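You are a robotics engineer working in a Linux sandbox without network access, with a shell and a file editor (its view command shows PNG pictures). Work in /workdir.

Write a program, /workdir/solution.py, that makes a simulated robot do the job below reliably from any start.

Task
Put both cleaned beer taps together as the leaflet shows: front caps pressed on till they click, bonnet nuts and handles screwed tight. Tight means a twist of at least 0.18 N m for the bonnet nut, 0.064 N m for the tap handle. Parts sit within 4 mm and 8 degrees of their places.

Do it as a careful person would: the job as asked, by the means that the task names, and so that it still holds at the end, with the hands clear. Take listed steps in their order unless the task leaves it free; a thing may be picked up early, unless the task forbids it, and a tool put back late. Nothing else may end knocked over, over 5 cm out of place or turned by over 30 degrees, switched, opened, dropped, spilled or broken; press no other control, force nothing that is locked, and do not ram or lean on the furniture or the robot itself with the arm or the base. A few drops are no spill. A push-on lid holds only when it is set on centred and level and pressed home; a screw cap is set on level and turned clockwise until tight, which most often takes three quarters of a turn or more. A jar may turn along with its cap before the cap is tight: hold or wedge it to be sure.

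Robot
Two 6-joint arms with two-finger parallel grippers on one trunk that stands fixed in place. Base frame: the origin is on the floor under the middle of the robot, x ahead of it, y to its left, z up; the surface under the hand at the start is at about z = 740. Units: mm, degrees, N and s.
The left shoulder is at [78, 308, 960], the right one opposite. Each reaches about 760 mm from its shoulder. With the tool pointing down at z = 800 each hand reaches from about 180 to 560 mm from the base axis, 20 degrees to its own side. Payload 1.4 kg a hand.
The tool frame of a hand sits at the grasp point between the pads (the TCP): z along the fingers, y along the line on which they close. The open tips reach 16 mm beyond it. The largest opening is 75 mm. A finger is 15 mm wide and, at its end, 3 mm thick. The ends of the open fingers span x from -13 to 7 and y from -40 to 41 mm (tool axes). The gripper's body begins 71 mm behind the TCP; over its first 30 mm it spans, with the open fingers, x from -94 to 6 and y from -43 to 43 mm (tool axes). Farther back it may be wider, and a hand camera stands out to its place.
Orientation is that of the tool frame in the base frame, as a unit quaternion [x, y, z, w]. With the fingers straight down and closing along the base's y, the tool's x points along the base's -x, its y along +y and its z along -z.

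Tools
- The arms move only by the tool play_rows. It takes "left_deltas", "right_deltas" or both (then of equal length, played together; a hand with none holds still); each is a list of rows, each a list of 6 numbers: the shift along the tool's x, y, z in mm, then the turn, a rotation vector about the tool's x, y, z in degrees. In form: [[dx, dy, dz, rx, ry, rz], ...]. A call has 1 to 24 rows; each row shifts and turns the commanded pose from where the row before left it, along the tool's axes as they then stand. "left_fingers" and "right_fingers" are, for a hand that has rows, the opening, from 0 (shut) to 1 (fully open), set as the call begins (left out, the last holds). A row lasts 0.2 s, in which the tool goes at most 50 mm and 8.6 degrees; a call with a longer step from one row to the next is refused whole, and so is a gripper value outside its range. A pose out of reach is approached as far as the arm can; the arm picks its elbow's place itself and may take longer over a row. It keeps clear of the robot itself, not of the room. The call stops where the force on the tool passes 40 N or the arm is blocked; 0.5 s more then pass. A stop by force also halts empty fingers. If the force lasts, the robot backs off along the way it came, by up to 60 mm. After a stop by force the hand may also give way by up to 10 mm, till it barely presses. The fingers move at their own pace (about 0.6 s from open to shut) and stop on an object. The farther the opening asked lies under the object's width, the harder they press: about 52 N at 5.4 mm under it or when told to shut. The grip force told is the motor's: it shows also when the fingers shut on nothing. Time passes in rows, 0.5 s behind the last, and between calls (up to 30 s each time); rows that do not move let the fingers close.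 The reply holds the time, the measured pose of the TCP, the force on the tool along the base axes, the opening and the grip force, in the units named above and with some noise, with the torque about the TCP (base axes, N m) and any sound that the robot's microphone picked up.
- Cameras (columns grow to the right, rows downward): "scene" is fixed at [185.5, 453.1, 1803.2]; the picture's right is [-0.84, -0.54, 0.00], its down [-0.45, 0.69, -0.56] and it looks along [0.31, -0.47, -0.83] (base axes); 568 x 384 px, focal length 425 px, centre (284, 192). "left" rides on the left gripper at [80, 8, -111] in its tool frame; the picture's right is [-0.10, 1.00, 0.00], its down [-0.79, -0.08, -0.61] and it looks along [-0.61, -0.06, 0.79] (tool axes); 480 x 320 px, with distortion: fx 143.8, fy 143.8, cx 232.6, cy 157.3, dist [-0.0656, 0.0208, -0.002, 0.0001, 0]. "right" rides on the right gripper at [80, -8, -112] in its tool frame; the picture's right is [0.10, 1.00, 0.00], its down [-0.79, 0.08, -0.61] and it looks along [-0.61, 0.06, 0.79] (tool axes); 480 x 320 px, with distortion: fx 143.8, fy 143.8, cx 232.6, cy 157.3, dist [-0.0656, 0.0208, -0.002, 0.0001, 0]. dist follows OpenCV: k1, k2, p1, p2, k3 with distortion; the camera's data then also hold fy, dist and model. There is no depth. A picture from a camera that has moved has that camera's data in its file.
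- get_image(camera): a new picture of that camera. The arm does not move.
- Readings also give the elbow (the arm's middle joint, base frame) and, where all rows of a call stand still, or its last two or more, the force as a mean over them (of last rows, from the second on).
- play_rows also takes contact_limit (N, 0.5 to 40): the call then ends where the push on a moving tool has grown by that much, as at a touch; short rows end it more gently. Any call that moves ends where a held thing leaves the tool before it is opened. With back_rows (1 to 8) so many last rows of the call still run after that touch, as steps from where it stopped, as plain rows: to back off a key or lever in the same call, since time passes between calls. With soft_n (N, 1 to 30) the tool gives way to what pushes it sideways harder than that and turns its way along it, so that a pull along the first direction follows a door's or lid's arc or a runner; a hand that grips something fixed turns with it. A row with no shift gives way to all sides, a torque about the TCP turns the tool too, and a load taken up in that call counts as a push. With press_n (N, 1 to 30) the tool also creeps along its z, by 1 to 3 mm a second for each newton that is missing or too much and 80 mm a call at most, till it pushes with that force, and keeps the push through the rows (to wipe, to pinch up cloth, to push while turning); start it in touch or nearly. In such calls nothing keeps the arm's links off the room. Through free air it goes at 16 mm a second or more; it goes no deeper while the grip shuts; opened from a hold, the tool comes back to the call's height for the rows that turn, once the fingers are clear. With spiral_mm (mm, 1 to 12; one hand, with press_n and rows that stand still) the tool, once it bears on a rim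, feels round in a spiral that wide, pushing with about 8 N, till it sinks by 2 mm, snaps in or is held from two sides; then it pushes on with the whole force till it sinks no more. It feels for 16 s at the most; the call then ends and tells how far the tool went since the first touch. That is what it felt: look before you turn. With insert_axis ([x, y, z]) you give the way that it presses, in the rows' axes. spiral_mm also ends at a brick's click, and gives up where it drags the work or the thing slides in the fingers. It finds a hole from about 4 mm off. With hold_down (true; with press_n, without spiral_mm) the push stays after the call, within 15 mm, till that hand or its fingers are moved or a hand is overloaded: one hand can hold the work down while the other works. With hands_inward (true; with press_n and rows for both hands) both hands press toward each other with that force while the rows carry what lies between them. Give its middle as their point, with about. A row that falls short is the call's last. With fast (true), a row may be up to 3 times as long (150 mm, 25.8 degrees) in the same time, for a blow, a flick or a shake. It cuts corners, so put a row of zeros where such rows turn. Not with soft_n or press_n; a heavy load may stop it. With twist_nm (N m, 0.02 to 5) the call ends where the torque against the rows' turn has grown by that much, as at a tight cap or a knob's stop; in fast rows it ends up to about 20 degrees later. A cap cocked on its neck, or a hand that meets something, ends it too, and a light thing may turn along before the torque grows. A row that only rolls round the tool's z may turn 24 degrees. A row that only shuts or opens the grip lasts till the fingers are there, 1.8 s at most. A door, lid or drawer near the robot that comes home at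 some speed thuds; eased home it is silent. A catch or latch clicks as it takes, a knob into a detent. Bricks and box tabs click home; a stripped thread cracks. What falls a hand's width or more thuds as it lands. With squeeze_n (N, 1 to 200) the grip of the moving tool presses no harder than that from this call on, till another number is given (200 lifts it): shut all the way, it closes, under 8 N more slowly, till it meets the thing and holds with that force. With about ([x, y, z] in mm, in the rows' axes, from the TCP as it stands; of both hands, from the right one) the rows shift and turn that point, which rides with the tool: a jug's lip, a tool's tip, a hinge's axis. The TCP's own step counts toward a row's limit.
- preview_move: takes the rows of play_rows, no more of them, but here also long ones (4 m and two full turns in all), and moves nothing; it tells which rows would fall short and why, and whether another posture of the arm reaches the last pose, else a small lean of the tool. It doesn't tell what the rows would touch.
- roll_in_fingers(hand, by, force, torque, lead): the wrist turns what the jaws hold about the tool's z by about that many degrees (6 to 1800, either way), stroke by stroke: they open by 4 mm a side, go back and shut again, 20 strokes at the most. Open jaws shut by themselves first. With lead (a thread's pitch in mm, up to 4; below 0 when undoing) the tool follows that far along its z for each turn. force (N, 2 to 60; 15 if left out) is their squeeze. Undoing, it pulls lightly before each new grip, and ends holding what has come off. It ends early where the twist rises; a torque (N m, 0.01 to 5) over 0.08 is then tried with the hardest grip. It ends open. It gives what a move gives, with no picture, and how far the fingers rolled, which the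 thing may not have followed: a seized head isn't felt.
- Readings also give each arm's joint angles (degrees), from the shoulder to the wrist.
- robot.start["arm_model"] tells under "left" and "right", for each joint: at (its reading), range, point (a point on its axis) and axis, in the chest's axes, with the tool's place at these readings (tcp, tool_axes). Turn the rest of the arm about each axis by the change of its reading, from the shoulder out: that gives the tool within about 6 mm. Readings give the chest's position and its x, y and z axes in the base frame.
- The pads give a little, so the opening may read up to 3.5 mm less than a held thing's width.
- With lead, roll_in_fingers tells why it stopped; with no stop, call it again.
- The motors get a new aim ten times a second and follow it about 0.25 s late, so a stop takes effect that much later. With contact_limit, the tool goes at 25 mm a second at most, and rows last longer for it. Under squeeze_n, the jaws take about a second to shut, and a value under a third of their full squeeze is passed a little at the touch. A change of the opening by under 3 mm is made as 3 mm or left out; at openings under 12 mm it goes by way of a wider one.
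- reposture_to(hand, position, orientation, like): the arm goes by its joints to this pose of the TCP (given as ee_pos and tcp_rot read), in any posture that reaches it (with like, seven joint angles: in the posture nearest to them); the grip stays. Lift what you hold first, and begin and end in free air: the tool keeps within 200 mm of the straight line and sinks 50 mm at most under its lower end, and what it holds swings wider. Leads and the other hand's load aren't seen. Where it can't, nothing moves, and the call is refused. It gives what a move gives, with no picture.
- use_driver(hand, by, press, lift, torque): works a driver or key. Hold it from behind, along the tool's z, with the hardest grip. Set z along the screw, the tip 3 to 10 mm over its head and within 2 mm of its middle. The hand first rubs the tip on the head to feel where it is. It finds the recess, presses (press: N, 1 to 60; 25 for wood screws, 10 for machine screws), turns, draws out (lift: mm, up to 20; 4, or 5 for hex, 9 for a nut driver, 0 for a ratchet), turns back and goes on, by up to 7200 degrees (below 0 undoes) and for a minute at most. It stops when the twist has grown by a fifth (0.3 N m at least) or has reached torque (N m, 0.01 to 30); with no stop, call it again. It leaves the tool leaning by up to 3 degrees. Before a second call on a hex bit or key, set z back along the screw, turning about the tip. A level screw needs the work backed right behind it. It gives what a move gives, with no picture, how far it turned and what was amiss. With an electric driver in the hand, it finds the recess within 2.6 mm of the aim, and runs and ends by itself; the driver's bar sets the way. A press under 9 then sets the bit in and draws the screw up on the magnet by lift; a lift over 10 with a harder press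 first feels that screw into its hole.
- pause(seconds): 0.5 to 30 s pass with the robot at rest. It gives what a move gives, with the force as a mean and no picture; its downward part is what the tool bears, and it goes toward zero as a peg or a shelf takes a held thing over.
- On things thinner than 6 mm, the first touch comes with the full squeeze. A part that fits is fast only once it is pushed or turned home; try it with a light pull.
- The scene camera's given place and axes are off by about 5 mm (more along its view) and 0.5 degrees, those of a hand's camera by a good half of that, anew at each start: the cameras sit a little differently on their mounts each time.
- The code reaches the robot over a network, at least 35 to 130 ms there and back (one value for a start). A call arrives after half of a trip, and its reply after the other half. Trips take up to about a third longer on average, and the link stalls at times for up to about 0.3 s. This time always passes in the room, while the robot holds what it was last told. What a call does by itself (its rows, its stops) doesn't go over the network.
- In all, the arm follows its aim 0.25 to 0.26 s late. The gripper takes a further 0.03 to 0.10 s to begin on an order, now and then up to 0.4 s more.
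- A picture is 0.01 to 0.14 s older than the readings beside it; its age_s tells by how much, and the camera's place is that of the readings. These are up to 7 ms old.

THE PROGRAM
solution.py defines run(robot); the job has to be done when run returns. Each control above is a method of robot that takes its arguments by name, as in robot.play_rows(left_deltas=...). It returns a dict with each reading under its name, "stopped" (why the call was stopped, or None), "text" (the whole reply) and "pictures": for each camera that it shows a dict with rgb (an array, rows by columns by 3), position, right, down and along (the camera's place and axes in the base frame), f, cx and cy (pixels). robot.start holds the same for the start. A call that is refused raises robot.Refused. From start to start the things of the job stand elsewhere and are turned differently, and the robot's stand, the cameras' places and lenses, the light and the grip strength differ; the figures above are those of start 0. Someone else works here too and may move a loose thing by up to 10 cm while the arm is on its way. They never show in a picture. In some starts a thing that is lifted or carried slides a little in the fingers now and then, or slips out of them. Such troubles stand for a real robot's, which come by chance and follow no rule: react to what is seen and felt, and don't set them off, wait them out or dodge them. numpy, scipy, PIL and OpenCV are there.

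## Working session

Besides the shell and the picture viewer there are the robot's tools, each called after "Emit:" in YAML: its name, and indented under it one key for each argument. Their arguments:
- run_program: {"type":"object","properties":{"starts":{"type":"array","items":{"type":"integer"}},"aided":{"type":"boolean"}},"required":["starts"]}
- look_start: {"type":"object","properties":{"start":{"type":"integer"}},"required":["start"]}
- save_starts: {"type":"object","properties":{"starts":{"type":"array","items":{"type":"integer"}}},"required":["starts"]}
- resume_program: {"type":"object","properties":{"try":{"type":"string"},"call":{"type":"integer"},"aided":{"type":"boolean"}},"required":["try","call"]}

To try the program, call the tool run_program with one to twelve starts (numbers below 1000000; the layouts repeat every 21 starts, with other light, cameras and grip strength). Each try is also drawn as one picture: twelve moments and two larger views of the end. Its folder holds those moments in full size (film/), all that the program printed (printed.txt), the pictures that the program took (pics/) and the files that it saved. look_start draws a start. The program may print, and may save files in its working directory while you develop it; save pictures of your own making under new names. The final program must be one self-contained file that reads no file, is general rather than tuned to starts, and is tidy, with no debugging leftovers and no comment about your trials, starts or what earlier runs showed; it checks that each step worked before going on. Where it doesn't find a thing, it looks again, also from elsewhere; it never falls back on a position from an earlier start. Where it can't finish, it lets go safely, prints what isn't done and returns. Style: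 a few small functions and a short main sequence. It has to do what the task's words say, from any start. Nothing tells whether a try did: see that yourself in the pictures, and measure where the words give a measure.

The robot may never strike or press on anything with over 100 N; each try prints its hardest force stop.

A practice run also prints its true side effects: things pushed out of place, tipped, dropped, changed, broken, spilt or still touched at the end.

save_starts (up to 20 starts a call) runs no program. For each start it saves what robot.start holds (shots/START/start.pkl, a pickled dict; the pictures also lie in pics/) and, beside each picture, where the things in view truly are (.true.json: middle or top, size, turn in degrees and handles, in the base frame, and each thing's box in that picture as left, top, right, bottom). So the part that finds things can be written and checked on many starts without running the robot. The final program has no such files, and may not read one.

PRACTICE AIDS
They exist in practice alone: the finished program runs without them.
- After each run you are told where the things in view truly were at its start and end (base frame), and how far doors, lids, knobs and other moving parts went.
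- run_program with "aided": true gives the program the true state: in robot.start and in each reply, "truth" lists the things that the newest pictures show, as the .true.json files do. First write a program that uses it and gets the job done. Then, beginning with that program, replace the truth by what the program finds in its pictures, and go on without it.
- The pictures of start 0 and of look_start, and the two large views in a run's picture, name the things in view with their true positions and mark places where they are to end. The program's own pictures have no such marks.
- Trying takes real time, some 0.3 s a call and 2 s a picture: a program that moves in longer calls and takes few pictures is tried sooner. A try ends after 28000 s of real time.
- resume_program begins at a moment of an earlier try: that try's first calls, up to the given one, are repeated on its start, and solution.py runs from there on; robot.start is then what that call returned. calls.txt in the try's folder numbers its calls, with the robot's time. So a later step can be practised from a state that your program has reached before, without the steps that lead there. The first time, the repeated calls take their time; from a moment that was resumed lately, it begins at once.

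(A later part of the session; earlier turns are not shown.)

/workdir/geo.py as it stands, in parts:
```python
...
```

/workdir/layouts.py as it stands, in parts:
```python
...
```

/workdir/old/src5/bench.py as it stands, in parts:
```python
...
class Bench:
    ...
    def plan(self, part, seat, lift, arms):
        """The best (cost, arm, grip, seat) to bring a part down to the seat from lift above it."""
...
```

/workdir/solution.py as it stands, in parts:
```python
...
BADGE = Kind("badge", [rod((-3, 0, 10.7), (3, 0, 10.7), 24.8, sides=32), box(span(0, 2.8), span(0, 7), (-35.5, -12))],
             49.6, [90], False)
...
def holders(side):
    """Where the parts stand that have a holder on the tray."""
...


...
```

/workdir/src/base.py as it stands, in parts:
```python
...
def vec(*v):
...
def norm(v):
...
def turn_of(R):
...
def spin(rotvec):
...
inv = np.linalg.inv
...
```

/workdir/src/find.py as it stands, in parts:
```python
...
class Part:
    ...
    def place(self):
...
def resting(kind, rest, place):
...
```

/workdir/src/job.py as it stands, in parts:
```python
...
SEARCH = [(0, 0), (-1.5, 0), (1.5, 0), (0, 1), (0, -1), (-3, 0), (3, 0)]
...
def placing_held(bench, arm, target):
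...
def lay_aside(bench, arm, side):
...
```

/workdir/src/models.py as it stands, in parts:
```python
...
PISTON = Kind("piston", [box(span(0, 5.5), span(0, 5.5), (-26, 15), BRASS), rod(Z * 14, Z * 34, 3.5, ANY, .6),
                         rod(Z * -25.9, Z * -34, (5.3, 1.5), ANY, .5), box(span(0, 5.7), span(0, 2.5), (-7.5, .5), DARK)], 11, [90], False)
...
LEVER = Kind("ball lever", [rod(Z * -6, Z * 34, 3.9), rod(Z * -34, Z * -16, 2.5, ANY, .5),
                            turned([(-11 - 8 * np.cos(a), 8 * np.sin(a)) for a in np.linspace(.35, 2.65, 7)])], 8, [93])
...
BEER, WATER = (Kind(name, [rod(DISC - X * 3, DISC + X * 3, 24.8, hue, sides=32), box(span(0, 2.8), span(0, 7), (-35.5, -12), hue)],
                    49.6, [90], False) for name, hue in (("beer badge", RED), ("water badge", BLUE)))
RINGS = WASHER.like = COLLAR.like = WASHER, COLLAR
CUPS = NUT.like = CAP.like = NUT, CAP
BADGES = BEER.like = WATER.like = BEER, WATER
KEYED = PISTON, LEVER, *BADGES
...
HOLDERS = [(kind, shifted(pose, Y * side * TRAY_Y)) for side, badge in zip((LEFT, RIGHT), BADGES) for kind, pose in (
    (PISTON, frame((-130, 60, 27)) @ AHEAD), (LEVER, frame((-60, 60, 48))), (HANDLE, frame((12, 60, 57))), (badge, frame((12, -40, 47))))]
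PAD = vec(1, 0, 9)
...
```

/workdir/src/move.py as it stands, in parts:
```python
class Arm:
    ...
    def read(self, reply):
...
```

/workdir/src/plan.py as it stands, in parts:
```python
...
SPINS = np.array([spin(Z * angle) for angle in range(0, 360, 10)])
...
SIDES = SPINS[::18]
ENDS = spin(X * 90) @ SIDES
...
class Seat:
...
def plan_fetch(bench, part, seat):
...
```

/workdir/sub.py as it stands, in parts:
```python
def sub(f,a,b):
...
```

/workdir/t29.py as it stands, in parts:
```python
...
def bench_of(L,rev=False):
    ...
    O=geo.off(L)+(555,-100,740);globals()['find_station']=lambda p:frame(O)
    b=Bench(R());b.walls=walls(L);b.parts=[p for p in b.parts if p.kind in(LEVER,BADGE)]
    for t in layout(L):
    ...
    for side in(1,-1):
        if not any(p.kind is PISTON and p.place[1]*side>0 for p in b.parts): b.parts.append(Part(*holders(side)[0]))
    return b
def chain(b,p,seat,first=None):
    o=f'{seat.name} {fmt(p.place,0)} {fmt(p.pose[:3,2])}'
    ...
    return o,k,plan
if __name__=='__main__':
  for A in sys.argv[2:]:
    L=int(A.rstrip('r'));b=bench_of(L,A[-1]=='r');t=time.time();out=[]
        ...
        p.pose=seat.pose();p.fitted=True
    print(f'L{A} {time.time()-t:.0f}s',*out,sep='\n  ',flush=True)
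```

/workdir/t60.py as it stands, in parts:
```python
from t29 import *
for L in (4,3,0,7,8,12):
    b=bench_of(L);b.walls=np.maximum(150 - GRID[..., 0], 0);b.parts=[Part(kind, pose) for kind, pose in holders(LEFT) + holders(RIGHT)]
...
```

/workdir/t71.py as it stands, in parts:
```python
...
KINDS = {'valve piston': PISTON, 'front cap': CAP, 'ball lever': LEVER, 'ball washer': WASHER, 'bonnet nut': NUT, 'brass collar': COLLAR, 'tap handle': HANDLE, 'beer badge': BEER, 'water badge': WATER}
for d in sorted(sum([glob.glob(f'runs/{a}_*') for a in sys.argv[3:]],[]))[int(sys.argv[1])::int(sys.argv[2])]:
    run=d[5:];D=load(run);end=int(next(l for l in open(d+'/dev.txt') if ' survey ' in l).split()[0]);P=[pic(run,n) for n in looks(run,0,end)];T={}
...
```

```bash
cd /workdir && python3 - <<'E'
from sub import sub
sub('find','(BEER, 16, .3, 90)','(BEER, 10, .1, 90), (BEER, 25, .3, 90)')
sub('plan','(SIDES if self.kind is LEVER else SPINS[:1] if self.kind in KEYED else SPINS)','(SIDES if self.kind in KEYED else SPINS)')
sub('plan','(SPINS if self.kind.round else SPINS[:1])','(SPINS if self.kind.round else SIDES)')
sub('plan','range(-40, 41, 10) for side','range(-70, 71, 10) for side')
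sub('plan','Hold(SIDES, 25, 7, 7, 6)]','Hold(SIDES, 25, 7, 7, 6), Hold(ENDS, 0, 68, 9, 20, PAD, 7)]')
sub('plan','for tilt in ((0, -22, 22) if kind in CUPS + RINGS else (0,))]','for tilt in (0, -22, 22)]')
sub('plan','[:1 if part.in_holder else 3]','[:1 if part.in_holder or part.place[2] > 90 else 3]')
sub('job','''def insert(bench, arm, seat):
    """Feels the held part into its mouth and brings it to its depth; tells whether it went."""
    part, tip, entry = arm.held, -Z * seat.face, min(seat.depth + 4, 13)
    mouth, rows = placing_held(bench, arm, seat)[1], np.arange(1, 46)
''','''def search(bench, arm, seat):
    """The mouth's pose and the two offsets for each try; a lever's flat foot may have been turned any way."""
    mouth = placing_held(bench, arm, seat)[1]
    if seat.kind is not LEVER:
        return [(mouth, *offset) for offset in SEARCH]
    mouths = mouth @ [spin(Z * angle) for angle in sorted([0, *range(-90, 91, 15)], key=abs)]
    cost = awkward(bench, arm, mouths @ seat.offer(inv(arm.held.in_hand), seat.depth), arm.width, arm.held)
    return [(mouth, 0, 0) for mouth in mouths[cost < 30]]


def insert(bench, arm, seat):
    """Feels the held part into its mouth and brings it to its depth; tells whether it went."""
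    part, tip, entry, rows = arm.held, -Z * seat.face, min(seat.depth + 4, 13), np.arange(1, 46)
''')
sub('job','''    for n, (aside, across) in enumerate(SEARCH):''','''    for n, (mouth, aside, across) in enumerate(search(bench, arm, seat)):''')
sub('job','''        if seat.kind is not LEVER:
            lay_aside(bench, arm, seat.side)
        raise''','''        lay_aside(bench, arm, seat.side)
        raise''')
E
sed -n 40,80p t29.py; cat > t77.py <<'E'
import sys;A=sys.argv[1:];sys.argv=['x','14']
src=open('t29.py').read().split("for a in sys.argv")[0].split("for L in")[0] if 0 else open('t29.py').read()
src=src[:src.index('def chain')]+src[src.index('def chain'):].split('\nfor ')[0].split('\nif __name')[0]
exec(src.replace('(LEVER,BADGE)','(LEVER,)+BADGES').replace('*holders(side)[0]','*HOLDERS[0 if side>0 else 4]'))
for L in map(int,A):
  for kind,side,c,R in ((PISTON,1,(-130,184),spin(Z*211)@spin(-Y*90)@spin(Z*90)),(PISTON,-1,(-133,-167),spin(Z*-10)@spin(-Y*90)@spin(Z*90)),(PISTON,-1,(-133,-167),spin(Z*180)@spin(-Y*90)),
        (LEVER,1,(-128,169),spin(Z*40)@spin(-Y*93)),(LEVER,-1,(-128,-169),spin(Z*190)@spin(-Y*93)),
        (BEER,1,(1,135+30),spin(X*66)),(WATER,-1,(21,-267),spin(Z*160)@spin(-Y*90)),(WATER,-1,(-100,-100),spin(Z*0)@spin(-Y*90))):
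    b=bench_of(L);b.parts=[p for p in b.parts if p.kind is not kind and norm(p.place[:2]-c)>50];p=Part(kind,resting(kind,R,vec(*c,0)));b.parts.append(p);t=time.time()
    print(L,chain(b,p,Seat(kind,side)),f'{time.time()-t:.0f}s',flush=True)
  for side in(1,-1):
    b=bench_of(L);seat=Seat(LEVER,side);p=min([p for p in b.parts if p.kind is LEVER],key=lambda p:-side*p.place[1]);plan=plan_fetch(b,p,seat);a=plan.arm
    a.held=p;p.in_hand=inv(plan.grip.tool);a.width=7;print('yaws',sorted(round(turn_of(m[:3,:3])[2]) for m,*_ in search(b,a,seat)))
E
export OMP_NUM_THREADS=1 OPENBLAS_NUM_THREADS=1; (python3 t77.py 0 > o0.txt 2>&1 & python3 t77.py 1 > o1.txt 2>&1; wait); cat o0.txt o1.txt | cut -c1-330
```

```text
        if plan.target is seat: break
        p.pose=plan.target.pose;o+=f' to {fmt(p.place[:2],0)}{fmt(p.pose[:3,2])}t{plan.target.tilt}'
        if first: break
    return o,k,plan
if __name__=='__main__':
  for A in sys.argv[2:]:
    L=int(A.rstrip('r'));b=bench_of(L,A[-1]=='r');t=time.time();out=[]
    for p in cramped(b):
        seat=Seat(p.kind,1 if p.place[1]>0 else -1);out.append('CRAMPED '+chain(b,p,seat,best_plan(b,p,p.pose,free_spots(b,p,seat.side)))[0])
    for action,seat in leaflet():
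        if action is screw:
            a,poses=plan_strokes(b,seat.part,vec(*seat.mouth[:2,3],THREADS[seat.kind][0]))
            seat.part.pose=seat.pose(THREADS[seat.kind][1])
            if len(poses)<13 or sys.argv[1]=='0': out.append(f'screw {seat.name} {a.name} {ang(poses[0])} {len(poses)}')
        if action is push_home: seat.part.pose=seat.pose(27)
        if action is not put_on: continue
        c=[p for p in b.parts if not p.fitted and p.kind is seat.kind]
        if not c: out.append('missing '+seat.name);seat.part=Part(seat.kind,seat.pose());continue
        p=seat.part=max(c,key=lambda p:seat.side*p.place[1])
        o,k,plan=chain(b,p,seat)
        if k or plan.cost>float(sys.argv[1]): out.append(o)
        p.pose=seat.pose();p.fitted=True
    print(f'L{A} {time.time()-t:.0f}s',*out,sep='\n  ',flush=True)
0 ('left piston [-130 184 6] [0.9 0.5 0.0] NONE', 0, Plan(cost=inf, arm=None, pose=None, grip=None, target=None)) 1s
0 ('right piston [-133 -167 6] [-1.0 0.2 0.0] | 51 r g26 w68 y80p35r0>y-90p33r0F to [-160 -60][-1.0 0.0 0.0]t-22 | 6 r g4 w11 y0p40r0>y0p40r0', 1, Plan(cost=np.float64(5.8057576825648365), arm=<__main__.Arm object at 0x7fb9fbde3100>, pose=array([[   0. ,    0. ,   -1. , -160. ],
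       [   0. ,    1. ,    0. ,  -60. ],
       [   1. ,    0. ,    0. ,    5.7],
       [   0. ,    0. ,    0. ,    1. ]]), grip=Grip(cost=np.float64(3.8668068236755087), tool=array([[-0.64,  0.  , -0.77, 12.54],
       [ 0.  ,  1.  ,  0.  ,  0.  ],
       [ 0.77,  0.  , -0.64, 15.02],
       [ 0.  ,  0.  ,  0.  ,  1.  ]]), hold=Hold(turns=array([[[ 1.,  0.,  0.,  0.],
        [ 0.,  1.,  0.,  0.],
        [ 0.,  0.,  1.,  0.],
        [ 0.,  0.,  0.,  1.]],

       [[-1., -0.,  0.,  0.],
        [ 0., -1.,  0.,  0.],
        [ 0.,  0.,  1.,  0.],
        [ 0.,  0.,  0.,  1.]]]), along=10, width=11, highest=8, cost=0, pad=array([1., 0., 9.]), play=11), away=array([ 0.,  0., 30.])), target=<__main__.Seat object at 0x7fb9fbd7b610>)) 2s
0 ('right piston [-133 -167 6] [1.0 -0.0 0.0] | 28 r g4 w11 y-0p25r-0>y135p25r-0 to [-160 0][-0.7 0.7 0.0]t0 | 7 r g5 w11 y-45p35r-0>y-0p35r-0', 1, Plan(cost=np.float64(7.097448341075562), arm=<__main__.Arm object at 0x7fb9fbd6e330>, pose=array([[   0.  ,    0.71,   -0.71, -160.  ],
       [  -0.  ,    0.71,    0.71,    0.  ],
       [   1.  ,    0.  ,    0.  ,    5.7 ],
       [   0.  ,    0.  ,    0.  ,    1.  ]]), grip=Grip(cost=np.float64(5.1455110078676665), tool=array([[-0.57, -0.  , -0.82, 12.95],
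       [-0.  ,  1.  , -0.  , -0.  ],
       [ 0.82, -0.  , -0.57, 14.34],
       [ 0.  ,  0.  ,  0.  ,  1.  ]]), hold=Hold(turns=array([[[ 1.,  0.,  0.,  0.],
        [ 0.,  1.,  0.,  0.],
        [ 0.,  0.,  1.,  0.],
        [ 0.,  0.,  0.,  1.]],

       [[-1., -0.,  0.,  0.],
        [ 0., -1.,  0.,  0.],
        [ 0.,  0.,  1.,  0.],
        [ 0.,  0.,  0.,  1.]]]), along=10, width=11, highest=8, cost=0, pad=array([1., 0., 9.]), play=11), away=array([ 0.,  0., 30.])), target=<__main__.Seat object at 0x7fb9fbde3100>)) 2s
0 ('left ball lever [-128 169 7] [-0.8 -0.6 -0.1] | 8 l g5 w8 y40p33r-0F>y-0p60r0', 0, Plan(cost=np.float64(7.899184431150282), arm=<__main__.Arm object at 0x7fba0fb609e0>, pose=array([[  -0.04,   -0.64,   -0.76, -128.  ],
       [  -0.03,    0.77,   -0.64,  169.  ],
       [   1.  ,    0.  ,   -0.05,    7.36],
       [   0.  ,    0.  ,    0.  ,    1.  ]]), grip=Grip(cost=np.float64(4.826581550181077), tool=array([[ 0.5 , -0.  , -0.87, 11.29],
       [-0.  , -1.  ,  0.  , -0.  ],
       [-0.87,  0.  , -0.5 , 27.16],
       [ 0.  ,  0.  ,  0.  ,  1.  ]]), hold=Hold(turns=array([[[ 1.  ,  0.  ,  0.  ,  0.  ],
        [ 0.  ,  1.  ,  0.  ,  0.  ],
        [ 0.  ,  0.  ,  1.  ,  0.  ],
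        [ 0.  ,  0.  ,  0.  ,  1.  ]],

       [[ 0.98, -0.17,  0.  ,  0.  ],
        [ 0.17,  0.98,  0.  ,  0.  ],
        [ 0.  ,  0.  ,  1.  ,  0.  ],
        [ 0.  ,  0.  ,  0.  ,  1.  ]],

       [[ 0.94, -0.34,  0.  ,  0.  ],
        [ 0.34,  0.94,  0.  ,  0.  ],
        [ 0.  ,  0.  ,  1.  ,  0.  ],
        [ 0.  ,  0.  ,  0.  ,  1.  ]],

       [[ 0.87, -0.5 ,  0.  ,  0.  ],
        [ 0.5 ,  0.87,  0.  ,  0.  ],
        [ 0.  ,  0.  ,  1.  ,  0.  ],
        [ 0.  ,  0.  ,  0.  ,  1.  ]],

       [[ 0.77, -0.64,  0.  ,  0.  ],
        [ 0.64,  0.77,  0.  ,  0.  ],
        [ 0.  ,  0.  ,  1.  ,  0.  ],
        [ 0.  ,  0.  ,  0.  ,  1.  ]],

       [[ 0.64, -0.77,  0.  ,  0.  ],
        [ 0.77,  0.64,  0.  ,  0.  ],
        [ 0.  ,  0.  ,  1.  ,  0.  ],
        [ 0.  ,  0.  ,  0.  ,  1.  ]],

       [[ 0.5 , -0.87,  0.  ,  0.  ],
        [ 0.87,  0.5 ,  0.  ,  0.  ],
        [ 0.  ,  0.  ,  1.  ,  0.  ],
        [ 0.  ,  0.  ,  0.  ,  1.  ]],

       [[ 0.34, -0.94,  0.  ,  0.  ],
        [ 0.94,  0.34,  0.  ,  0.  ],
        [ 0.  ,  0.  ,  1.  ,  0.  ],
        [ 0.  ,  0.  ,  0.  ,  1.  ]],

       [[ 0.17, -0.98,  0.  ,  0.  ],
        [ 0.98,  0.17,  0.  ,  0.  ],
        [ 0.  ,  0.  ,  1.  ,  0.  ],
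        [ 0.  ,  0.  ,  0.  ,  1.  ]],

       [[ 0.  , -1.  ,  0.  ,  0.  ],
        [ 1.  ,  0.  ,  0.  ,  0.  ],
        [ 0.  ,  0.  ,  1.  ,  0.  ],
        [ 0.  ,  0.  ,  0.  ,  1.  ]],

       [[-0.17, -0.98,  0.  ,  0.  ],
        [ 0.98, -0.17,  0.  ,  0.  ],
        [ 0.  ,  0.  ,  1.  ,  0.  ],
        [ 0.  ,  0.  ,  0.  ,  1.  ]],

       [[-0.34, -0.94,  0.  ,  0.  ],
        [ 0.94, -0.34,  0.  ,  0.  ],
        [ 0.  ,  0.  ,  1.  ,  0.  ],
        [ 0.  ,  0.  ,  0.  ,  1.  ]],

       [[-0.5 , -0.87,  0.  ,  0.  ],
        [ 0.87, -0.5 ,  0.  ,  0.  ],
        [ 0.  ,  0.  ,  1.  ,  0.  ],
        [ 0.  ,  0.  ,  0.  ,  1.  ]],

       [[-0.64, -0.77,  0.  ,  0.  ],
        [ 0.77, -0.64,  0.  ,  0.  ],
        [ 0.  ,  0.  ,  1.  ,  0.  ],
        [ 0.  ,  0.  ,  0.  ,  1.  ]],

       [[-0.77, -0.64,  0.  ,  0.  ],
        [ 0.64, -0.77,  0.  ,  0.  ],
        [ 0.  ,  0.  ,  1.  ,  0.  ],
        [ 0.  ,  0.  ,  0.  ,  1.  ]],

       [[-0.87, -0.5 ,  0.  ,  0.  ],
        [ 0.5 , -0.87,  0.  ,  0.  ],
        [ 0.  ,  0.  ,  1.  ,  0.  ],
        [ 0.  ,  0.  ,  0.  ,  1.  ]],

       [[-0.94, -0.34,  0.  ,  0.  ],
        [ 0.34, -0.94,  0.  ,  0.  ],
        [ 0.  ,  0.  ,  1.  ,  0.  ],
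        [ 0.  ,  0.  ,  0.  ,  1.  ]],

       [[-0.98, -0.17,  0.  ,  0.  ],
        [ 0.17, -0.98,  0.  ,  0.  ],
        [ 0.  ,  0.  ,  1.  ,  0.  ],
        [ 0.  ,  0.  ,  0.  ,  1.  ]],

       [[-1.  , -0.  ,  0.  ,  0.  ],
        [ 0.  , -1.  ,  0.  ,  0.  ],
        [ 0.  ,  0.  ,  1.  ,  0.  ],
        [ 0.  ,  0.  ,  0.  ,  1.  ]],

       [[-0.98,  0.17,  0.  ,  0.  ],
        [-0.17, -0.98,  0.  ,  0.  ],
        [ 0.  ,  0.  ,  1.  ,  0.  ],
        [ 0.  ,  0.  ,  0.  ,  1.  ]],

       [[-0.94,  0.34,  0.  ,  0.  ],
        [-0.34, -0.94,  0.  ,  0.  ],
        [ 0.  ,  0.  ,  1.  ,  0.  ],
        [ 0.  ,  0.  ,  0.  ,  1.  ]],

       [[-0.87,  0.5 ,  0.  ,  0.  ],
        [-0.5 , -0.87,  0.  ,  0.  ],
        [ 0.  ,  0.  ,  1.  ,  0.  ],
        [ 0.  ,  0.  ,  0.  ,  1.  ]],

       [[-0.77,  0.64,  0.  ,  0.  ],
        [-0.64, -0.77,  0.  ,  0.  ],
        [ 0.  ,  0.  ,  1.  ,  0.  ],
        [ 0.  ,  0.  ,  0.  ,  1.  ]],

       [[-0.64,  0.77,  0.  ,  0.  ],
        [-0.77, -0.64,  0.  ,  0.  ],
        [ 0.  ,  0.  ,  1.  ,  0.  ],
        [ 0.  ,  0.  ,  0.  ,  1.  ]],

       [[-0.5 ,  0.87,  0.  ,  0.  ],
        [-0.87, -0.5 ,  0.  ,  0.  ],
        [ 0.  ,  0.  ,  1.  ,  0.  ],
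        [ 0.  ,  0.  ,  0.  ,  1.  ]],

       [[-0.34,  0.94,  0.  ,  0.  ],
        [-0.94, -0.34,  0.  ,  0.  ],
        [ 0.  ,  0.  ,  1.  ,  0.  ],
        [ 0.  ,  0.  ,  0.  ,  1.  ]],

       [[-0.17,  0.98,  0.  ,  0.  ],
        [-0.98, -0.17,  0.  ,  0.  ],
        [ 0.  ,  0.  ,  1.  ,  0.  ],
        [ 0.  ,  0.  ,  0.  ,  1.  ]],

       [[-0.  ,  1.  ,  0.  ,  0.  ],
        [-1.  , -0.  ,  0.  ,  0.  ],
        [ 0.  ,  0.  ,  1.  ,  0.  ],
        [ 0.  ,  0.  ,  0.  ,  1.  ]],

       [[ 0.17,  0.98,  0.  ,  0.  ],
        [-0.98,  0.17,  0.  ,  0.  ],
        [ 0.  ,  0.  ,  1.  ,  0.  ],
        [ 0.  ,  0.  ,  0.  ,  1.  ]],

       [[ 0.34,  0.94,  0.  ,  0.  ],
        [-0.94,  0.34,  0.  ,  0.  ],
        [ 0.  ,  0.  ,  1.  ,  0.  ],
        [ 0.  ,  0.  ,  0.  ,  1.  ]],

       [[ 0.5 ,  0.87,  0.  ,  0.  ],
        [-0.87,  0.5 ,  0.  ,  0.  ],
        [ 0.  ,  0.  ,  1.  ,  0.  ],
        [ 0.  ,  0.  ,  0.  ,  1.  ]],

       [[ 0.64,  0.77,  0.  ,  0.  ],
        [-0.77,  0.64,  0.  ,  0.  ],
        [ 0.  ,  0.  ,  1.  ,  0.  ],
        [ 0.  ,  0.  ,  0.  ,  1.  ]],

       [[ 0.77,  0.64,  0.  ,  0.  ],
        [-0.64,  0.77,  0.  ,  0.  ],
        [ 0.  ,  0.  ,  1.  ,  0.  ],
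        [ 0.  ,  0.  ,  0.  ,  1.  ]],

       [[ 0.87,  0.5 ,  0.  ,  0.  ],
        [-0.5 ,  0.87,  0.  ,  0.  ],
        [ 0.  ,  0.  ,  1.  ,  0.  ],
        [ 0.  ,  0.  ,  0.  ,  1.  ]],

       [[ 0.94,  0.34,  0.  ,  0.  ],
        [-0.34,  0.94,  0.  ,  0.  ],
        [ 0.  ,  0.  ,  1.  ,  0.  ],
        [ 0.  ,  0.  ,  0.  ,  1.  ]],

       [[ 0.98,  0.17,  0.  ,  0.  ],
        [-0.17,  0.98,  0.  ,  0.  ],
        [ 0.  ,  0.  ,  1.  ,  0.  ],
        [ 0.  ,  0.  ,  0.  ,  1.  ]]]), along=22, width=8, highest=7, cost=0, pad=array([1., 0., 9.]), play=11), away=array([ 0.,  0., 30.])), target=<__main__.Seat object at 0x7fb9fbdbe360>)) 0s
0 ('right ball lever [-128 -169 7] [1.0 0.2 -0.1] | 13 r g8 w8 y153p16r10F>y10p80r0', 0, Plan(cost=np.float64(13.468541012310759), arm=<__main__.Arm object at 0x7fb9fbdb7650>, pose=array([[   0.05,    0.17,    0.98, -128.  ],
       [   0.01,   -0.98,    0.17, -169.  ],
       [   1.  ,    0.  ,   -0.05,    7.36],
       [   0.  ,    0.  ,    0.  ,    1.  ]]), grip=Grip(cost=np.float64(8.410612532742993), tool=array([[ 0.17,  0.17, -0.97, 14.55],
       [ 0.03, -0.98, -0.17,  1.51],
       [-0.98,  0.  , -0.17, 24.23],
       [ 0.  ,  0.  ,  0.  ,  1.  ]]), hold=Hold(turns=array([[[ 1.  ,  0.  ,  0.  ,  0.  ],
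        [ 0.  ,  1.  ,  0.  ,  0.  ],
        [ 0.  ,  0.  ,  1.  ,  0.  ],
        [ 0.  ,  0.  ,  0.  ,  1.  ]],

       [[ 0.98, -0.17,  0.  ,  0.  ],
        [ 0.17,  0.98,  0.  ,  0.  ],
        [ 0.  ,  0.  ,  1.  ,  0.  ],
        [ 0.  ,  0.  ,  0.  ,  1.  ]],

       [[ 0.94, -0.34,  0.  ,  0.  ],
        [ 0.34,  0.94,  0.  ,  0.  ],
        [ 0.  ,  0.  ,  1.  ,  0.  ],
        [ 0.  ,  0.  ,  0.  ,  1.  ]],

       [[ 0.87, -0.5 ,  0.  ,  0.  ],
        [ 0.5 ,  0.87,  0.  ,  0.  ],
        [ 0.  ,  0.  ,  1.  ,  0.  ],
        [ 0.  ,  0.  ,  0.  ,  1.  ]],

       [[ 0.77, -0.64,  0.  ,  0.  ],
        [ 0.64,  0.77,  0.  ,  0.  ],
        [ 0.  ,  0.  ,  1.  ,  0.  ],
        [ 0.  ,  0.  ,  0.  ,  1.  ]],

       [[ 0.64, -0.77,  0.  ,  0.  ],
        [ 0.77,  0.64,  0.  ,  0.  ],
        [ 0.  ,  0.  ,  1.  ,  0.  ],
        [ 0.  ,  0.  ,  0.  ,  1.  ]],

       [[ 0.5 , -0.87,  0.  ,  0.  ],
        [ 0.87,  0.5 ,  0.  ,  0.  ],
        [ 0.  ,  0.  ,  1.  ,  0.  ],
        [ 0.  ,  0.  ,  0.  ,  1.  ]],

       [[ 0.34, -0.94,  0.  ,  0.  ],
        [ 0.94,  0.34,  0.  ,  0.  ],
        [ 0.  ,  0.  ,  1.  ,  0.  ],
        [ 0.  ,  0.  ,  0.  ,  1.  ]],

       [[ 0.17, -0.98,  0.  ,  0.  ],
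        [ 0.98,  0.17,  0.  ,  0.  ],
        [ 0.  ,  0.  ,  1.  ,  0.  ],
        [ 0.  ,  0.  ,  0.  ,  1.  ]],

       [[ 0.  , -1.  ,  0.  ,  0.  ],
        [ 1.  ,  0.  ,  0.  ,  0.  ],
        [ 0.  ,  0.  ,  1.  ,  0.  ],
        [ 0.  ,  0.  ,  0.  ,  1.  ]],

       [[-0.17, -0.98,  0.  ,  0.  ],
        [ 0.98, -0.17,  0.  ,  0.  ],
        [ 0.  ,  0.  ,  1.  ,  0.  ],
        [ 0.  ,  0.  ,  0.  ,  1.  ]],

       [[-0.34, -0.94,  0.  ,  0.  ],
        [ 0.94, -0.34,  0.  ,  0.  ],
        [ 0.  ,  0.  ,  1.  ,  0.  ],
        [ 0.  ,  0.  ,  0.  ,  1.  ]],

       [[-0.5 , -0.87,  0.  ,  0.  ],
        [ 0.87, -0.5 ,  0.  ,  0.  ],
        [ 0.  ,  0.  ,  1.  ,  0.  ],
        [ 0.  ,  0.  ,  0.  ,  1.  ]],

       [[-0.64, -0.77,  0.  ,  0.  ],
        [ 0.77, -0.64,  0.  ,  0.  ],
        [ 0.  ,  0.  ,  1.  ,  0.  ],
        [ 0.  ,  0.  ,  0.  ,  1.  ]],

       [[-0.77, -0.64,  0.  ,  0.  ],
        [ 0.64, -0.77,  0.  ,  0.  ],
        [ 0.  ,  0.  ,  1.  ,  0.  ],
        [ 0.  ,  0.  ,  0.  ,  1.  ]],

       [[-0.87, -0.5 ,  0.  ,  0.  ],
        [ 0.5 , -0.87,  0.  ,  0.  ],
        [ 0.  ,  0.  ,  1.  ,  0.  ],
        [ 0.  ,  0.  ,  0.  ,  1.  ]],

       [[-0.94, -0.34,  0.  ,  0.  ],
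        [ 0.34, -0.94,  0.  ,  0.  ],
        [ 0.  ,  0.  ,  1.  ,  0.  ],
        [ 0.  ,  0.  ,  0.  ,  1.  ]],

       [[-0.98, -0.17,  0.  ,  0.  ],
        [ 0.17, -0.98,  0.  ,  0.  ],
        [ 0.  ,  0.  ,  1.  ,  0.  ],
        [ 0.  ,  0.  ,  0.  ,  1.  ]],

       [[-1.  , -0.  ,  0.  ,  0.  ],
        [ 0.  , -1.  ,  0.  ,  0.  ],
        [ 0.  ,  0.  ,  1.  ,  0.  ],
        [ 0.  ,  0.  ,  0.  ,  1.  ]],

       [[-0.98,  0.17,  0.  ,  0.  ],
        [-0.17, -0.98,  0.  ,  0.  ],
        [ 0.  ,  0.  ,  1.  ,  0.  ],
        [ 0.  ,  0.  ,  0.  ,  1.  ]],

       [[-0.94,  0.34,  0.  ,  0.  ],
        [-0.34, -0.94,  0.  ,  0.  ],
        [ 0.  ,  0.  ,  1.  ,  0.  ],
        [ 0.  ,  0.  ,  0.  ,  1.  ]],

       [[-0.87,  0.5 ,  0.  ,  0.  ],
        [-0.5 , -0.87,  0.  ,  0.  ],
        [ 0.  ,  0.  ,  1.  ,  0.  ],
        [ 0.  ,  0.  ,  0.  ,  1.  ]],

       [[-0.77,  0.64,  0.  ,  0.  ],
        [-0.64, -0.77,  0.  ,  0.  ],
        [ 0.  ,  0.  ,  1.  ,  0.  ],
        [ 0.  ,  0.  ,  0.  ,  1.  ]],

       [[-0.64,  0.77,  0.  ,  0.  ],
        [-0.77, -0.64,  0.  ,  0.  ],
        [ 0.  ,  0.  ,  1.  ,  0.  ],
        [ 0.  ,  0.  ,  0.  ,  1.  ]],

       [[-0.5 ,  0.87,  0.  ,  0.  ],
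        [-0.87, -0.5 ,  0.  ,  0.  ],
        [ 0.  ,  0.  ,  1.  ,  0.  ],
        [ 0.  ,  0.  ,  0.  ,  1.  ]],

       [[-0.34,  0.94,  0.  ,  0.  ],
        [-0.94, -0.34,  0.  ,  0.  ],
        [ 0.  ,  0.  ,  1.  ,  0.  ],
        [ 0.  ,  0.  ,  0.  ,  1.  ]],

       [[-0.17,  0.98,  0.  ,  0.  ],
        [-0.98, -0.17,  0.  ,  0.  ],
        [ 0.  ,  0.  ,  1.  ,  0.  ],
        [ 0.  ,  0.  ,  0.  ,  1.  ]],

       [[-0.  ,  1.  ,  0.  ,  0.  ],
        [-1.  , -0.  ,  0.  ,  0.  ],
        [ 0.  ,  0.  ,  1.  ,  0.  ],
        [ 0.  ,  0.  ,  0.  ,  1.  ]],

       [[ 0.17,  0.98,  0.  ,  0.  ],
        [-0.98,  0.17,  0.  ,  0.  ],
        [ 0.  ,  0.  ,  1.  ,  0.  ],
        [ 0.  ,  0.  ,  0.  ,  1.  ]],

       [[ 0.34,  0.94,  0.  ,  0.  ],
        [-0.94,  0.34,  0.  ,  0.  ],
        [ 0.  ,  0.  ,  1.  ,  0.  ],
        [ 0.  ,  0.  ,  0.  ,  1.  ]],

       [[ 0.5 ,  0.87,  0.  ,  0.  ],
< truncated lines 397-1321 >
        [ 0.  ,  0.  ,  0.  ,  1.  ]],

       [[-1.  , -0.  ,  0.  ,  0.  ],
        [ 0.  , -0.64,  0.77,  0.  ],
        [-0.  ,  0.77,  0.64,  0.  ],
        [ 0.  ,  0.  ,  0.  ,  1.  ]],

       [[ 1.  ,  0.  ,  0.  ,  0.  ],
        [ 0.  ,  0.77,  0.64,  0.  ],
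        [ 0.  , -0.64,  0.77,  0.  ],
        [ 0.  ,  0.  ,  0.  ,  1.  ]],

       [[-1.  , -0.  ,  0.  ,  0.  ],
        [ 0.  , -0.77,  0.64,  0.  ],
        [-0.  ,  0.64,  0.77,  0.  ],
        [ 0.  ,  0.  ,  0.  ,  1.  ]],

       [[ 1.  ,  0.  ,  0.  ,  0.  ],
        [ 0.  ,  0.87,  0.5 ,  0.  ],
        [ 0.  , -0.5 ,  0.87,  0.  ],
        [ 0.  ,  0.  ,  0.  ,  1.  ]],

       [[-1.  , -0.  ,  0.  ,  0.  ],
        [ 0.  , -0.87,  0.5 ,  0.  ],
        [-0.  ,  0.5 ,  0.87,  0.  ],
        [ 0.  ,  0.  ,  0.  ,  1.  ]],

       [[ 1.  ,  0.  ,  0.  ,  0.  ],
        [ 0.  ,  0.94,  0.34,  0.  ],
        [ 0.  , -0.34,  0.94,  0.  ],
        [ 0.  ,  0.  ,  0.  ,  1.  ]],

       [[-1.  , -0.  ,  0.  ,  0.  ],
        [ 0.  , -0.94,  0.34,  0.  ],
        [-0.  ,  0.34,  0.94,  0.  ],
        [ 0.  ,  0.  ,  0.  ,  1.  ]],

       [[ 1.  ,  0.  ,  0.  ,  0.  ],
        [ 0.  ,  0.98,  0.17,  0.  ],
        [ 0.  , -0.17,  0.98,  0.  ],
        [ 0.  ,  0.  ,  0.  ,  1.  ]],

       [[-1.  , -0.  ,  0.  ,  0.  ],
        [ 0.  , -0.98,  0.17,  0.  ],
        [-0.  ,  0.17,  0.98,  0.  ],
        [ 0.  ,  0.  ,  0.  ,  1.  ]],

       [[ 1.  ,  0.  ,  0.  ,  0.  ],
        [ 0.  ,  1.  ,  0.  ,  0.  ],
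        [ 0.  ,  0.  ,  1.  ,  0.  ],
        [ 0.  ,  0.  ,  0.  ,  1.  ]],

       [[-1.  , -0.  ,  0.  ,  0.  ],
        [ 0.  , -1.  ,  0.  ,  0.  ],
        [ 0.  ,  0.  ,  1.  ,  0.  ],
        [ 0.  ,  0.  ,  0.  ,  1.  ]],

       [[ 1.  ,  0.  ,  0.  ,  0.  ],
        [ 0.  ,  0.98, -0.17,  0.  ],
        [ 0.  ,  0.17,  0.98,  0.  ],
        [ 0.  ,  0.  ,  0.  ,  1.  ]],

       [[-1.  , -0.  ,  0.  ,  0.  ],
        [ 0.  , -0.98, -0.17,  0.  ],
        [ 0.  , -0.17,  0.98,  0.  ],
        [ 0.  ,  0.  ,  0.  ,  1.  ]],

       [[ 1.  ,  0.  ,  0.  ,  0.  ],
        [ 0.  ,  0.94, -0.34,  0.  ],
        [ 0.  ,  0.34,  0.94,  0.  ],
        [ 0.  ,  0.  ,  0.  ,  1.  ]],

       [[-1.  , -0.  ,  0.  ,  0.  ],
        [ 0.  , -0.94, -0.34,  0.  ],
        [ 0.  , -0.34,  0.94,  0.  ],
        [ 0.  ,  0.  ,  0.  ,  1.  ]],

       [[ 1.  ,  0.  ,  0.  ,  0.  ],
        [ 0.  ,  0.87, -0.5 ,  0.  ],
        [ 0.  ,  0.5 ,  0.87,  0.  ],
        [ 0.  ,  0.  ,  0.  ,  1.  ]],

       [[-1.  , -0.  ,  0.  ,  0.  ],
        [ 0.  , -0.87, -0.5 ,  0.  ],
        [ 0.  , -0.5 ,  0.87,  0.  ],
        [ 0.  ,  0.  ,  0.  ,  1.  ]],

       [[ 1.  ,  0.  ,  0.  ,  0.  ],
        [ 0.  ,  0.77, -0.64,  0.  ],
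        [ 0.  ,  0.64,  0.77,  0.  ],
        [ 0.  ,  0.  ,  0.  ,  1.  ]],

       [[-1.  , -0.  ,  0.  ,  0.  ],
        [ 0.  , -0.77, -0.64,  0.  ],
        [ 0.  , -0.64,  0.77,  0.  ],
        [ 0.  ,  0.  ,  0.  ,  1.  ]],

       [[ 1.  ,  0.  ,  0.  ,  0.  ],
        [ 0.  ,  0.64, -0.77,  0.  ],
        [ 0.  ,  0.77,  0.64,  0.  ],
        [ 0.  ,  0.  ,  0.  ,  1.  ]],

       [[-1.  , -0.  ,  0.  ,  0.  ],
        [ 0.  , -0.64, -0.77,  0.  ],
        [ 0.  , -0.77,  0.64,  0.  ],
        [ 0.  ,  0.  ,  0.  ,  1.  ]],

       [[ 1.  ,  0.  ,  0.  ,  0.  ],
        [ 0.  ,  0.5 , -0.87,  0.  ],
        [ 0.  ,  0.87,  0.5 ,  0.  ],
        [ 0.  ,  0.  ,  0.  ,  1.  ]],

       [[-1.  , -0.  ,  0.  ,  0.  ],
        [ 0.  , -0.5 , -0.87,  0.  ],
        [ 0.  , -0.87,  0.5 ,  0.  ],
        [ 0.  ,  0.  ,  0.  ,  1.  ]],

       [[ 1.  ,  0.  ,  0.  ,  0.  ],
        [ 0.  ,  0.34, -0.94,  0.  ],
        [ 0.  ,  0.94,  0.34,  0.  ],
        [ 0.  ,  0.  ,  0.  ,  1.  ]],

       [[-1.  , -0.  ,  0.  ,  0.  ],
        [ 0.  , -0.34, -0.94,  0.  ],
        [ 0.  , -0.94,  0.34,  0.  ],
        [ 0.  ,  0.  ,  0.  ,  1.  ]]]), along=np.float64(10.7), width=49.6, highest=9, cost=0, pad=array([1., 0., 9.]), play=11), away=array([ 0.,  0., 30.])), target=<__main__.Seat object at 0x7f6423f43550>)) 0s
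1 ('right water badge [21 -267 13] [0.9 -0.3 0.0] | 27 r g5 w49.6 y-0p40r-0>y-25p40r-0 to [-160 -60][0.7 -0.7 0.0]t0 | 9 r g6 w49.6 y125p35r-0F>y7p56r10', 1, Plan(cost=np.float64(8.80220203077063), arm=<__main__.Arm object at 0x7f6423ab03d0>, pose=array([[  -0.  ,   -0.71,    0.71, -160.  ],
       [   0.  ,   -0.71,   -0.71,  -60.  ],
       [   1.  ,    0.  ,    0.  ,    3.  ],
       [   0.  ,    0.  ,    0.  ,    1.  ]]), grip=Grip(cost=np.float64(6.395402382888649), tool=array([[ 0.57, -0.  , -0.82, 13.8 ],
       [-0.14, -0.98, -0.1 ,  1.04],
       [-0.81,  0.17, -0.56, 16.59],
       [ 0.  ,  0.  ,  0.  ,  1.  ]]), hold=Hold(turns=array([[[ 1.  ,  0.  ,  0.  ,  0.  ],
        [ 0.  ,  0.34,  0.94,  0.  ],
        [ 0.  , -0.94,  0.34,  0.  ],
        [ 0.  ,  0.  ,  0.  ,  1.  ]],

       [[-1.  , -0.  ,  0.  ,  0.  ],
        [ 0.  , -0.34,  0.94,  0.  ],
        [-0.  ,  0.94,  0.34,  0.  ],
        [ 0.  ,  0.  ,  0.  ,  1.  ]],

       [[ 1.  ,  0.  ,  0.  ,  0.  ],
        [ 0.  ,  0.5 ,  0.87,  0.  ],
        [ 0.  , -0.87,  0.5 ,  0.  ],
        [ 0.  ,  0.  ,  0.  ,  1.  ]],

       [[-1.  , -0.  ,  0.  ,  0.  ],
        [ 0.  , -0.5 ,  0.87,  0.  ],
        [-0.  ,  0.87,  0.5 ,  0.  ],
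        [ 0.  ,  0.  ,  0.  ,  1.  ]],

       [[ 1.  ,  0.  ,  0.  ,  0.  ],
        [ 0.  ,  0.64,  0.77,  0.  ],
        [ 0.  , -0.77,  0.64,  0.  ],
        [ 0.  ,  0.  ,  0.  ,  1.  ]],

       [[-1.  , -0.  ,  0.  ,  0.  ],
        [ 0.  , -0.64,  0.77,  0.  ],
        [-0.  ,  0.77,  0.64,  0.  ],
        [ 0.  ,  0.  ,  0.  ,  1.  ]],

       [[ 1.  ,  0.  ,  0.  ,  0.  ],
        [ 0.  ,  0.77,  0.64,  0.  ],
        [ 0.  , -0.64,  0.77,  0.  ],
        [ 0.  ,  0.  ,  0.  ,  1.  ]],

       [[-1.  , -0.  ,  0.  ,  0.  ],
        [ 0.  , -0.77,  0.64,  0.  ],
        [-0.  ,  0.64,  0.77,  0.  ],
        [ 0.  ,  0.  ,  0.  ,  1.  ]],

       [[ 1.  ,  0.  ,  0.  ,  0.  ],
        [ 0.  ,  0.87,  0.5 ,  0.  ],
        [ 0.  , -0.5 ,  0.87,  0.  ],
        [ 0.  ,  0.  ,  0.  ,  1.  ]],

       [[-1.  , -0.  ,  0.  ,  0.  ],
        [ 0.  , -0.87,  0.5 ,  0.  ],
        [-0.  ,  0.5 ,  0.87,  0.  ],
        [ 0.  ,  0.  ,  0.  ,  1.  ]],

       [[ 1.  ,  0.  ,  0.  ,  0.  ],
        [ 0.  ,  0.94,  0.34,  0.  ],
        [ 0.  , -0.34,  0.94,  0.  ],
        [ 0.  ,  0.  ,  0.  ,  1.  ]],

       [[-1.  , -0.  ,  0.  ,  0.  ],
        [ 0.  , -0.94,  0.34,  0.  ],
        [-0.  ,  0.34,  0.94,  0.  ],
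        [ 0.  ,  0.  ,  0.  ,  1.  ]],

       [[ 1.  ,  0.  ,  0.  ,  0.  ],
        [ 0.  ,  0.98,  0.17,  0.  ],
        [ 0.  , -0.17,  0.98,  0.  ],
        [ 0.  ,  0.  ,  0.  ,  1.  ]],

       [[-1.  , -0.  ,  0.  ,  0.  ],
        [ 0.  , -0.98,  0.17,  0.  ],
        [-0.  ,  0.17,  0.98,  0.  ],
        [ 0.  ,  0.  ,  0.  ,  1.  ]],

       [[ 1.  ,  0.  ,  0.  ,  0.  ],
        [ 0.  ,  1.  ,  0.  ,  0.  ],
        [ 0.  ,  0.  ,  1.  ,  0.  ],
        [ 0.  ,  0.  ,  0.  ,  1.  ]],

       [[-1.  , -0.  ,  0.  ,  0.  ],
        [ 0.  , -1.  ,  0.  ,  0.  ],
        [ 0.  ,  0.  ,  1.  ,  0.  ],
        [ 0.  ,  0.  ,  0.  ,  1.  ]],

       [[ 1.  ,  0.  ,  0.  ,  0.  ],
        [ 0.  ,  0.98, -0.17,  0.  ],
        [ 0.  ,  0.17,  0.98,  0.  ],
        [ 0.  ,  0.  ,  0.  ,  1.  ]],

       [[-1.  , -0.  ,  0.  ,  0.  ],
        [ 0.  , -0.98, -0.17,  0.  ],
        [ 0.  , -0.17,  0.98,  0.  ],
        [ 0.  ,  0.  ,  0.  ,  1.  ]],

       [[ 1.  ,  0.  ,  0.  ,  0.  ],
        [ 0.  ,  0.94, -0.34,  0.  ],
        [ 0.  ,  0.34,  0.94,  0.  ],
        [ 0.  ,  0.  ,  0.  ,  1.  ]],

       [[-1.  , -0.  ,  0.  ,  0.  ],
        [ 0.  , -0.94, -0.34,  0.  ],
        [ 0.  , -0.34,  0.94,  0.  ],
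        [ 0.  ,  0.  ,  0.  ,  1.  ]],

       [[ 1.  ,  0.  ,  0.  ,  0.  ],
        [ 0.  ,  0.87, -0.5 ,  0.  ],
        [ 0.  ,  0.5 ,  0.87,  0.  ],
        [ 0.  ,  0.  ,  0.  ,  1.  ]],

       [[-1.  , -0.  ,  0.  ,  0.  ],
        [ 0.  , -0.87, -0.5 ,  0.  ],
        [ 0.  , -0.5 ,  0.87,  0.  ],
        [ 0.  ,  0.  ,  0.  ,  1.  ]],

       [[ 1.  ,  0.  ,  0.  ,  0.  ],
        [ 0.  ,  0.77, -0.64,  0.  ],
        [ 0.  ,  0.64,  0.77,  0.  ],
        [ 0.  ,  0.  ,  0.  ,  1.  ]],

       [[-1.  , -0.  ,  0.  ,  0.  ],
        [ 0.  , -0.77, -0.64,  0.  ],
        [ 0.  , -0.64,  0.77,  0.  ],
        [ 0.  ,  0.  ,  0.  ,  1.  ]],

       [[ 1.  ,  0.  ,  0.  ,  0.  ],
        [ 0.  ,  0.64, -0.77,  0.  ],
        [ 0.  ,  0.77,  0.64,  0.  ],
        [ 0.  ,  0.  ,  0.  ,  1.  ]],

       [[-1.  , -0.  ,  0.  ,  0.  ],
        [ 0.  , -0.64, -0.77,  0.  ],
        [ 0.  , -0.77,  0.64,  0.  ],
        [ 0.  ,  0.  ,  0.  ,  1.  ]],

       [[ 1.  ,  0.  ,  0.  ,  0.  ],
        [ 0.  ,  0.5 , -0.87,  0.  ],
        [ 0.  ,  0.87,  0.5 ,  0.  ],
        [ 0.  ,  0.  ,  0.  ,  1.  ]],

       [[-1.  , -0.  ,  0.  ,  0.  ],
        [ 0.  , -0.5 , -0.87,  0.  ],
        [ 0.  , -0.87,  0.5 ,  0.  ],
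        [ 0.  ,  0.  ,  0.  ,  1.  ]],

       [[ 1.  ,  0.  ,  0.  ,  0.  ],
        [ 0.  ,  0.34, -0.94,  0.  ],
        [ 0.  ,  0.94,  0.34,  0.  ],
        [ 0.  ,  0.  ,  0.  ,  1.  ]],

       [[-1.  , -0.  ,  0.  ,  0.  ],
        [ 0.  , -0.34, -0.94,  0.  ],
        [ 0.  , -0.94,  0.34,  0.  ],
        [ 0.  ,  0.  ,  0.  ,  1.  ]]]), along=np.float64(10.7), width=49.6, highest=9, cost=0, pad=array([1., 0., 9.]), play=11), away=array([ 0.,  0., 30.])), target=<__main__.Seat object at 0x7f6423f43550>)) 7s
1 ('right water badge [-100 -100 3] [-1.0 0.0 0.0] | 12 r g6 w49.6 y-40p35r-0F>y24p64r40', 0, Plan(cost=np.float64(12.46842494413137), arm=<__main__.Arm object at 0x7f6423f6f040>, pose=array([[   0.,    0.,   -1., -100.],
       [   0.,    1.,    0., -100.],
       [   1.,    0.,    0.,    3.],
       [   0.,    0.,    0.,    1.]]), grip=Grip(cost=np.float64(6.382034622579544), tool=array([[ 0.57, -0.  , -0.82, 13.8 ],
       [-0.53, -0.77, -0.37,  3.84],
       [-0.63,  0.64, -0.44, 15.28],
       [ 0.  ,  0.  ,  0.  ,  1.  ]]), hold=Hold(turns=array([[[ 1.  ,  0.  ,  0.  ,  0.  ],
        [ 0.  ,  0.34,  0.94,  0.  ],
        [ 0.  , -0.94,  0.34,  0.  ],
        [ 0.  ,  0.  ,  0.  ,  1.  ]],

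       [[-1.  , -0.  ,  0.  ,  0.  ],
        [ 0.  , -0.34,  0.94,  0.  ],
        [-0.  ,  0.94,  0.34,  0.  ],
        [ 0.  ,  0.  ,  0.  ,  1.  ]],

       [[ 1.  ,  0.  ,  0.  ,  0.  ],
        [ 0.  ,  0.5 ,  0.87,  0.  ],
        [ 0.  , -0.87,  0.5 ,  0.  ],
        [ 0.  ,  0.  ,  0.  ,  1.  ]],

       [[-1.  , -0.  ,  0.  ,  0.  ],
        [ 0.  , -0.5 ,  0.87,  0.  ],
        [-0.  ,  0.87,  0.5 ,  0.  ],
        [ 0.  ,  0.  ,  0.  ,  1.  ]],

       [[ 1.  ,  0.  ,  0.  ,  0.  ],
        [ 0.  ,  0.64,  0.77,  0.  ],
        [ 0.  , -0.77,  0.64,  0.  ],
        [ 0.  ,  0.  ,  0.  ,  1.  ]],

       [[-1.  , -0.  ,  0.  ,  0.  ],
        [ 0.  , -0.64,  0.77,  0.  ],
        [-0.  ,  0.77,  0.64,  0.  ],
        [ 0.  ,  0.  ,  0.  ,  1.  ]],

       [[ 1.  ,  0.  ,  0.  ,  0.  ],
        [ 0.  ,  0.77,  0.64,  0.  ],
        [ 0.  , -0.64,  0.77,  0.  ],
        [ 0.  ,  0.  ,  0.  ,  1.  ]],

       [[-1.  , -0.  ,  0.  ,  0.  ],
        [ 0.  , -0.77,  0.64,  0.  ],
        [-0.  ,  0.64,  0.77,  0.  ],
        [ 0.  ,  0.  ,  0.  ,  1.  ]],

       [[ 1.  ,  0.  ,  0.  ,  0.  ],
        [ 0.  ,  0.87,  0.5 ,  0.  ],
        [ 0.  , -0.5 ,  0.87,  0.  ],
        [ 0.  ,  0.  ,  0.  ,  1.  ]],

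       [[-1.  , -0.  ,  0.  ,  0.  ],
        [ 0.  , -0.87,  0.5 ,  0.  ],
        [-0.  ,  0.5 ,  0.87,  0.  ],
        [ 0.  ,  0.  ,  0.  ,  1.  ]],

       [[ 1.  ,  0.  ,  0.  ,  0.  ],
        [ 0.  ,  0.94,  0.34,  0.  ],
        [ 0.  , -0.34,  0.94,  0.  ],
        [ 0.  ,  0.  ,  0.  ,  1.  ]],

       [[-1.  , -0.  ,  0.  ,  0.  ],
        [ 0.  , -0.94,  0.34,  0.  ],
        [-0.  ,  0.34,  0.94,  0.  ],
        [ 0.  ,  0.  ,  0.  ,  1.  ]],

       [[ 1.  ,  0.  ,  0.  ,  0.  ],
        [ 0.  ,  0.98,  0.17,  0.  ],
        [ 0.  , -0.17,  0.98,  0.  ],
        [ 0.  ,  0.  ,  0.  ,  1.  ]],

       [[-1.  , -0.  ,  0.  ,  0.  ],
        [ 0.  , -0.98,  0.17,  0.  ],
        [-0.  ,  0.17,  0.98,  0.  ],
        [ 0.  ,  0.  ,  0.  ,  1.  ]],

       [[ 1.  ,  0.  ,  0.  ,  0.  ],
        [ 0.  ,  1.  ,  0.  ,  0.  ],
        [ 0.  ,  0.  ,  1.  ,  0.  ],
        [ 0.  ,  0.  ,  0.  ,  1.  ]],

       [[-1.  , -0.  ,  0.  ,  0.  ],
        [ 0.  , -1.  ,  0.  ,  0.  ],
        [ 0.  ,  0.  ,  1.  ,  0.  ],
        [ 0.  ,  0.  ,  0.  ,  1.  ]],

       [[ 1.  ,  0.  ,  0.  ,  0.  ],
        [ 0.  ,  0.98, -0.17,  0.  ],
        [ 0.  ,  0.17,  0.98,  0.  ],
        [ 0.  ,  0.  ,  0.  ,  1.  ]],

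       [[-1.  , -0.  ,  0.  ,  0.  ],
        [ 0.  , -0.98, -0.17,  0.  ],
        [ 0.  , -0.17,  0.98,  0.  ],
        [ 0.  ,  0.  ,  0.  ,  1.  ]],

       [[ 1.  ,  0.  ,  0.  ,  0.  ],
        [ 0.  ,  0.94, -0.34,  0.  ],
        [ 0.  ,  0.34,  0.94,  0.  ],
        [ 0.  ,  0.  ,  0.  ,  1.  ]],

       [[-1.  , -0.  ,  0.  ,  0.  ],
        [ 0.  , -0.94, -0.34,  0.  ],
        [ 0.  , -0.34,  0.94,  0.  ],
        [ 0.  ,  0.  ,  0.  ,  1.  ]],

       [[ 1.  ,  0.  ,  0.  ,  0.  ],
        [ 0.  ,  0.87, -0.5 ,  0.  ],
        [ 0.  ,  0.5 ,  0.87,  0.  ],
        [ 0.  ,  0.  ,  0.  ,  1.  ]],

       [[-1.  , -0.  ,  0.  ,  0.  ],
        [ 0.  , -0.87, -0.5 ,  0.  ],
        [ 0.  , -0.5 ,  0.87,  0.  ],
        [ 0.  ,  0.  ,  0.  ,  1.  ]],

       [[ 1.  ,  0.  ,  0.  ,  0.  ],
        [ 0.  ,  0.77, -0.64,  0.  ],
        [ 0.  ,  0.64,  0.77,  0.  ],
        [ 0.  ,  0.  ,  0.  ,  1.  ]],

       [[-1.  , -0.  ,  0.  ,  0.  ],
        [ 0.  , -0.77, -0.64,  0.  ],
        [ 0.  , -0.64,  0.77,  0.  ],
        [ 0.  ,  0.  ,  0.  ,  1.  ]],

       [[ 1.  ,  0.  ,  0.  ,  0.  ],
        [ 0.  ,  0.64, -0.77,  0.  ],
        [ 0.  ,  0.77,  0.64,  0.  ],
        [ 0.  ,  0.  ,  0.  ,  1.  ]],

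       [[-1.  , -0.  ,  0.  ,  0.  ],
        [ 0.  , -0.64, -0.77,  0.  ],
        [ 0.  , -0.77,  0.64,  0.  ],
        [ 0.  ,  0.  ,  0.  ,  1.  ]],

       [[ 1.  ,  0.  ,  0.  ,  0.  ],
        [ 0.  ,  0.5 , -0.87,  0.  ],
        [ 0.  ,  0.87,  0.5 ,  0.  ],
        [ 0.  ,  0.  ,  0.  ,  1.  ]],

       [[-1.  , -0.  ,  0.  ,  0.  ],
        [ 0.  , -0.5 , -0.87,  0.  ],
        [ 0.  , -0.87,  0.5 ,  0.  ],
        [ 0.  ,  0.  ,  0.  ,  1.  ]],

       [[ 1.  ,  0.  ,  0.  ,  0.  ],
        [ 0.  ,  0.34, -0.94,  0.  ],
        [ 0.  ,  0.94,  0.34,  0.  ],
        [ 0.  ,  0.  ,  0.  ,  1.  ]],

       [[-1.  , -0.  ,  0.  ,  0.  ],
        [ 0.  , -0.34, -0.94,  0.  ],
        [ 0.  , -0.94,  0.34,  0.  ],
        [ 0.  ,  0.  ,  0.  ,  1.  ]]]), along=np.float64(10.7), width=49.6, highest=9, cost=0, pad=array([1., 0., 9.]), play=11), away=array([ 0.,  0., 30.])), target=<__main__.Seat object at 0x7f6423f0be30>)) 0s
yaws [-90, -75, -60, -45, -30, -15, 0, 0, 15, 30, 45, 60]
yaws [-60, -45, -30, -15, 0, 0, 15, 30, 45, 60, 75]
```

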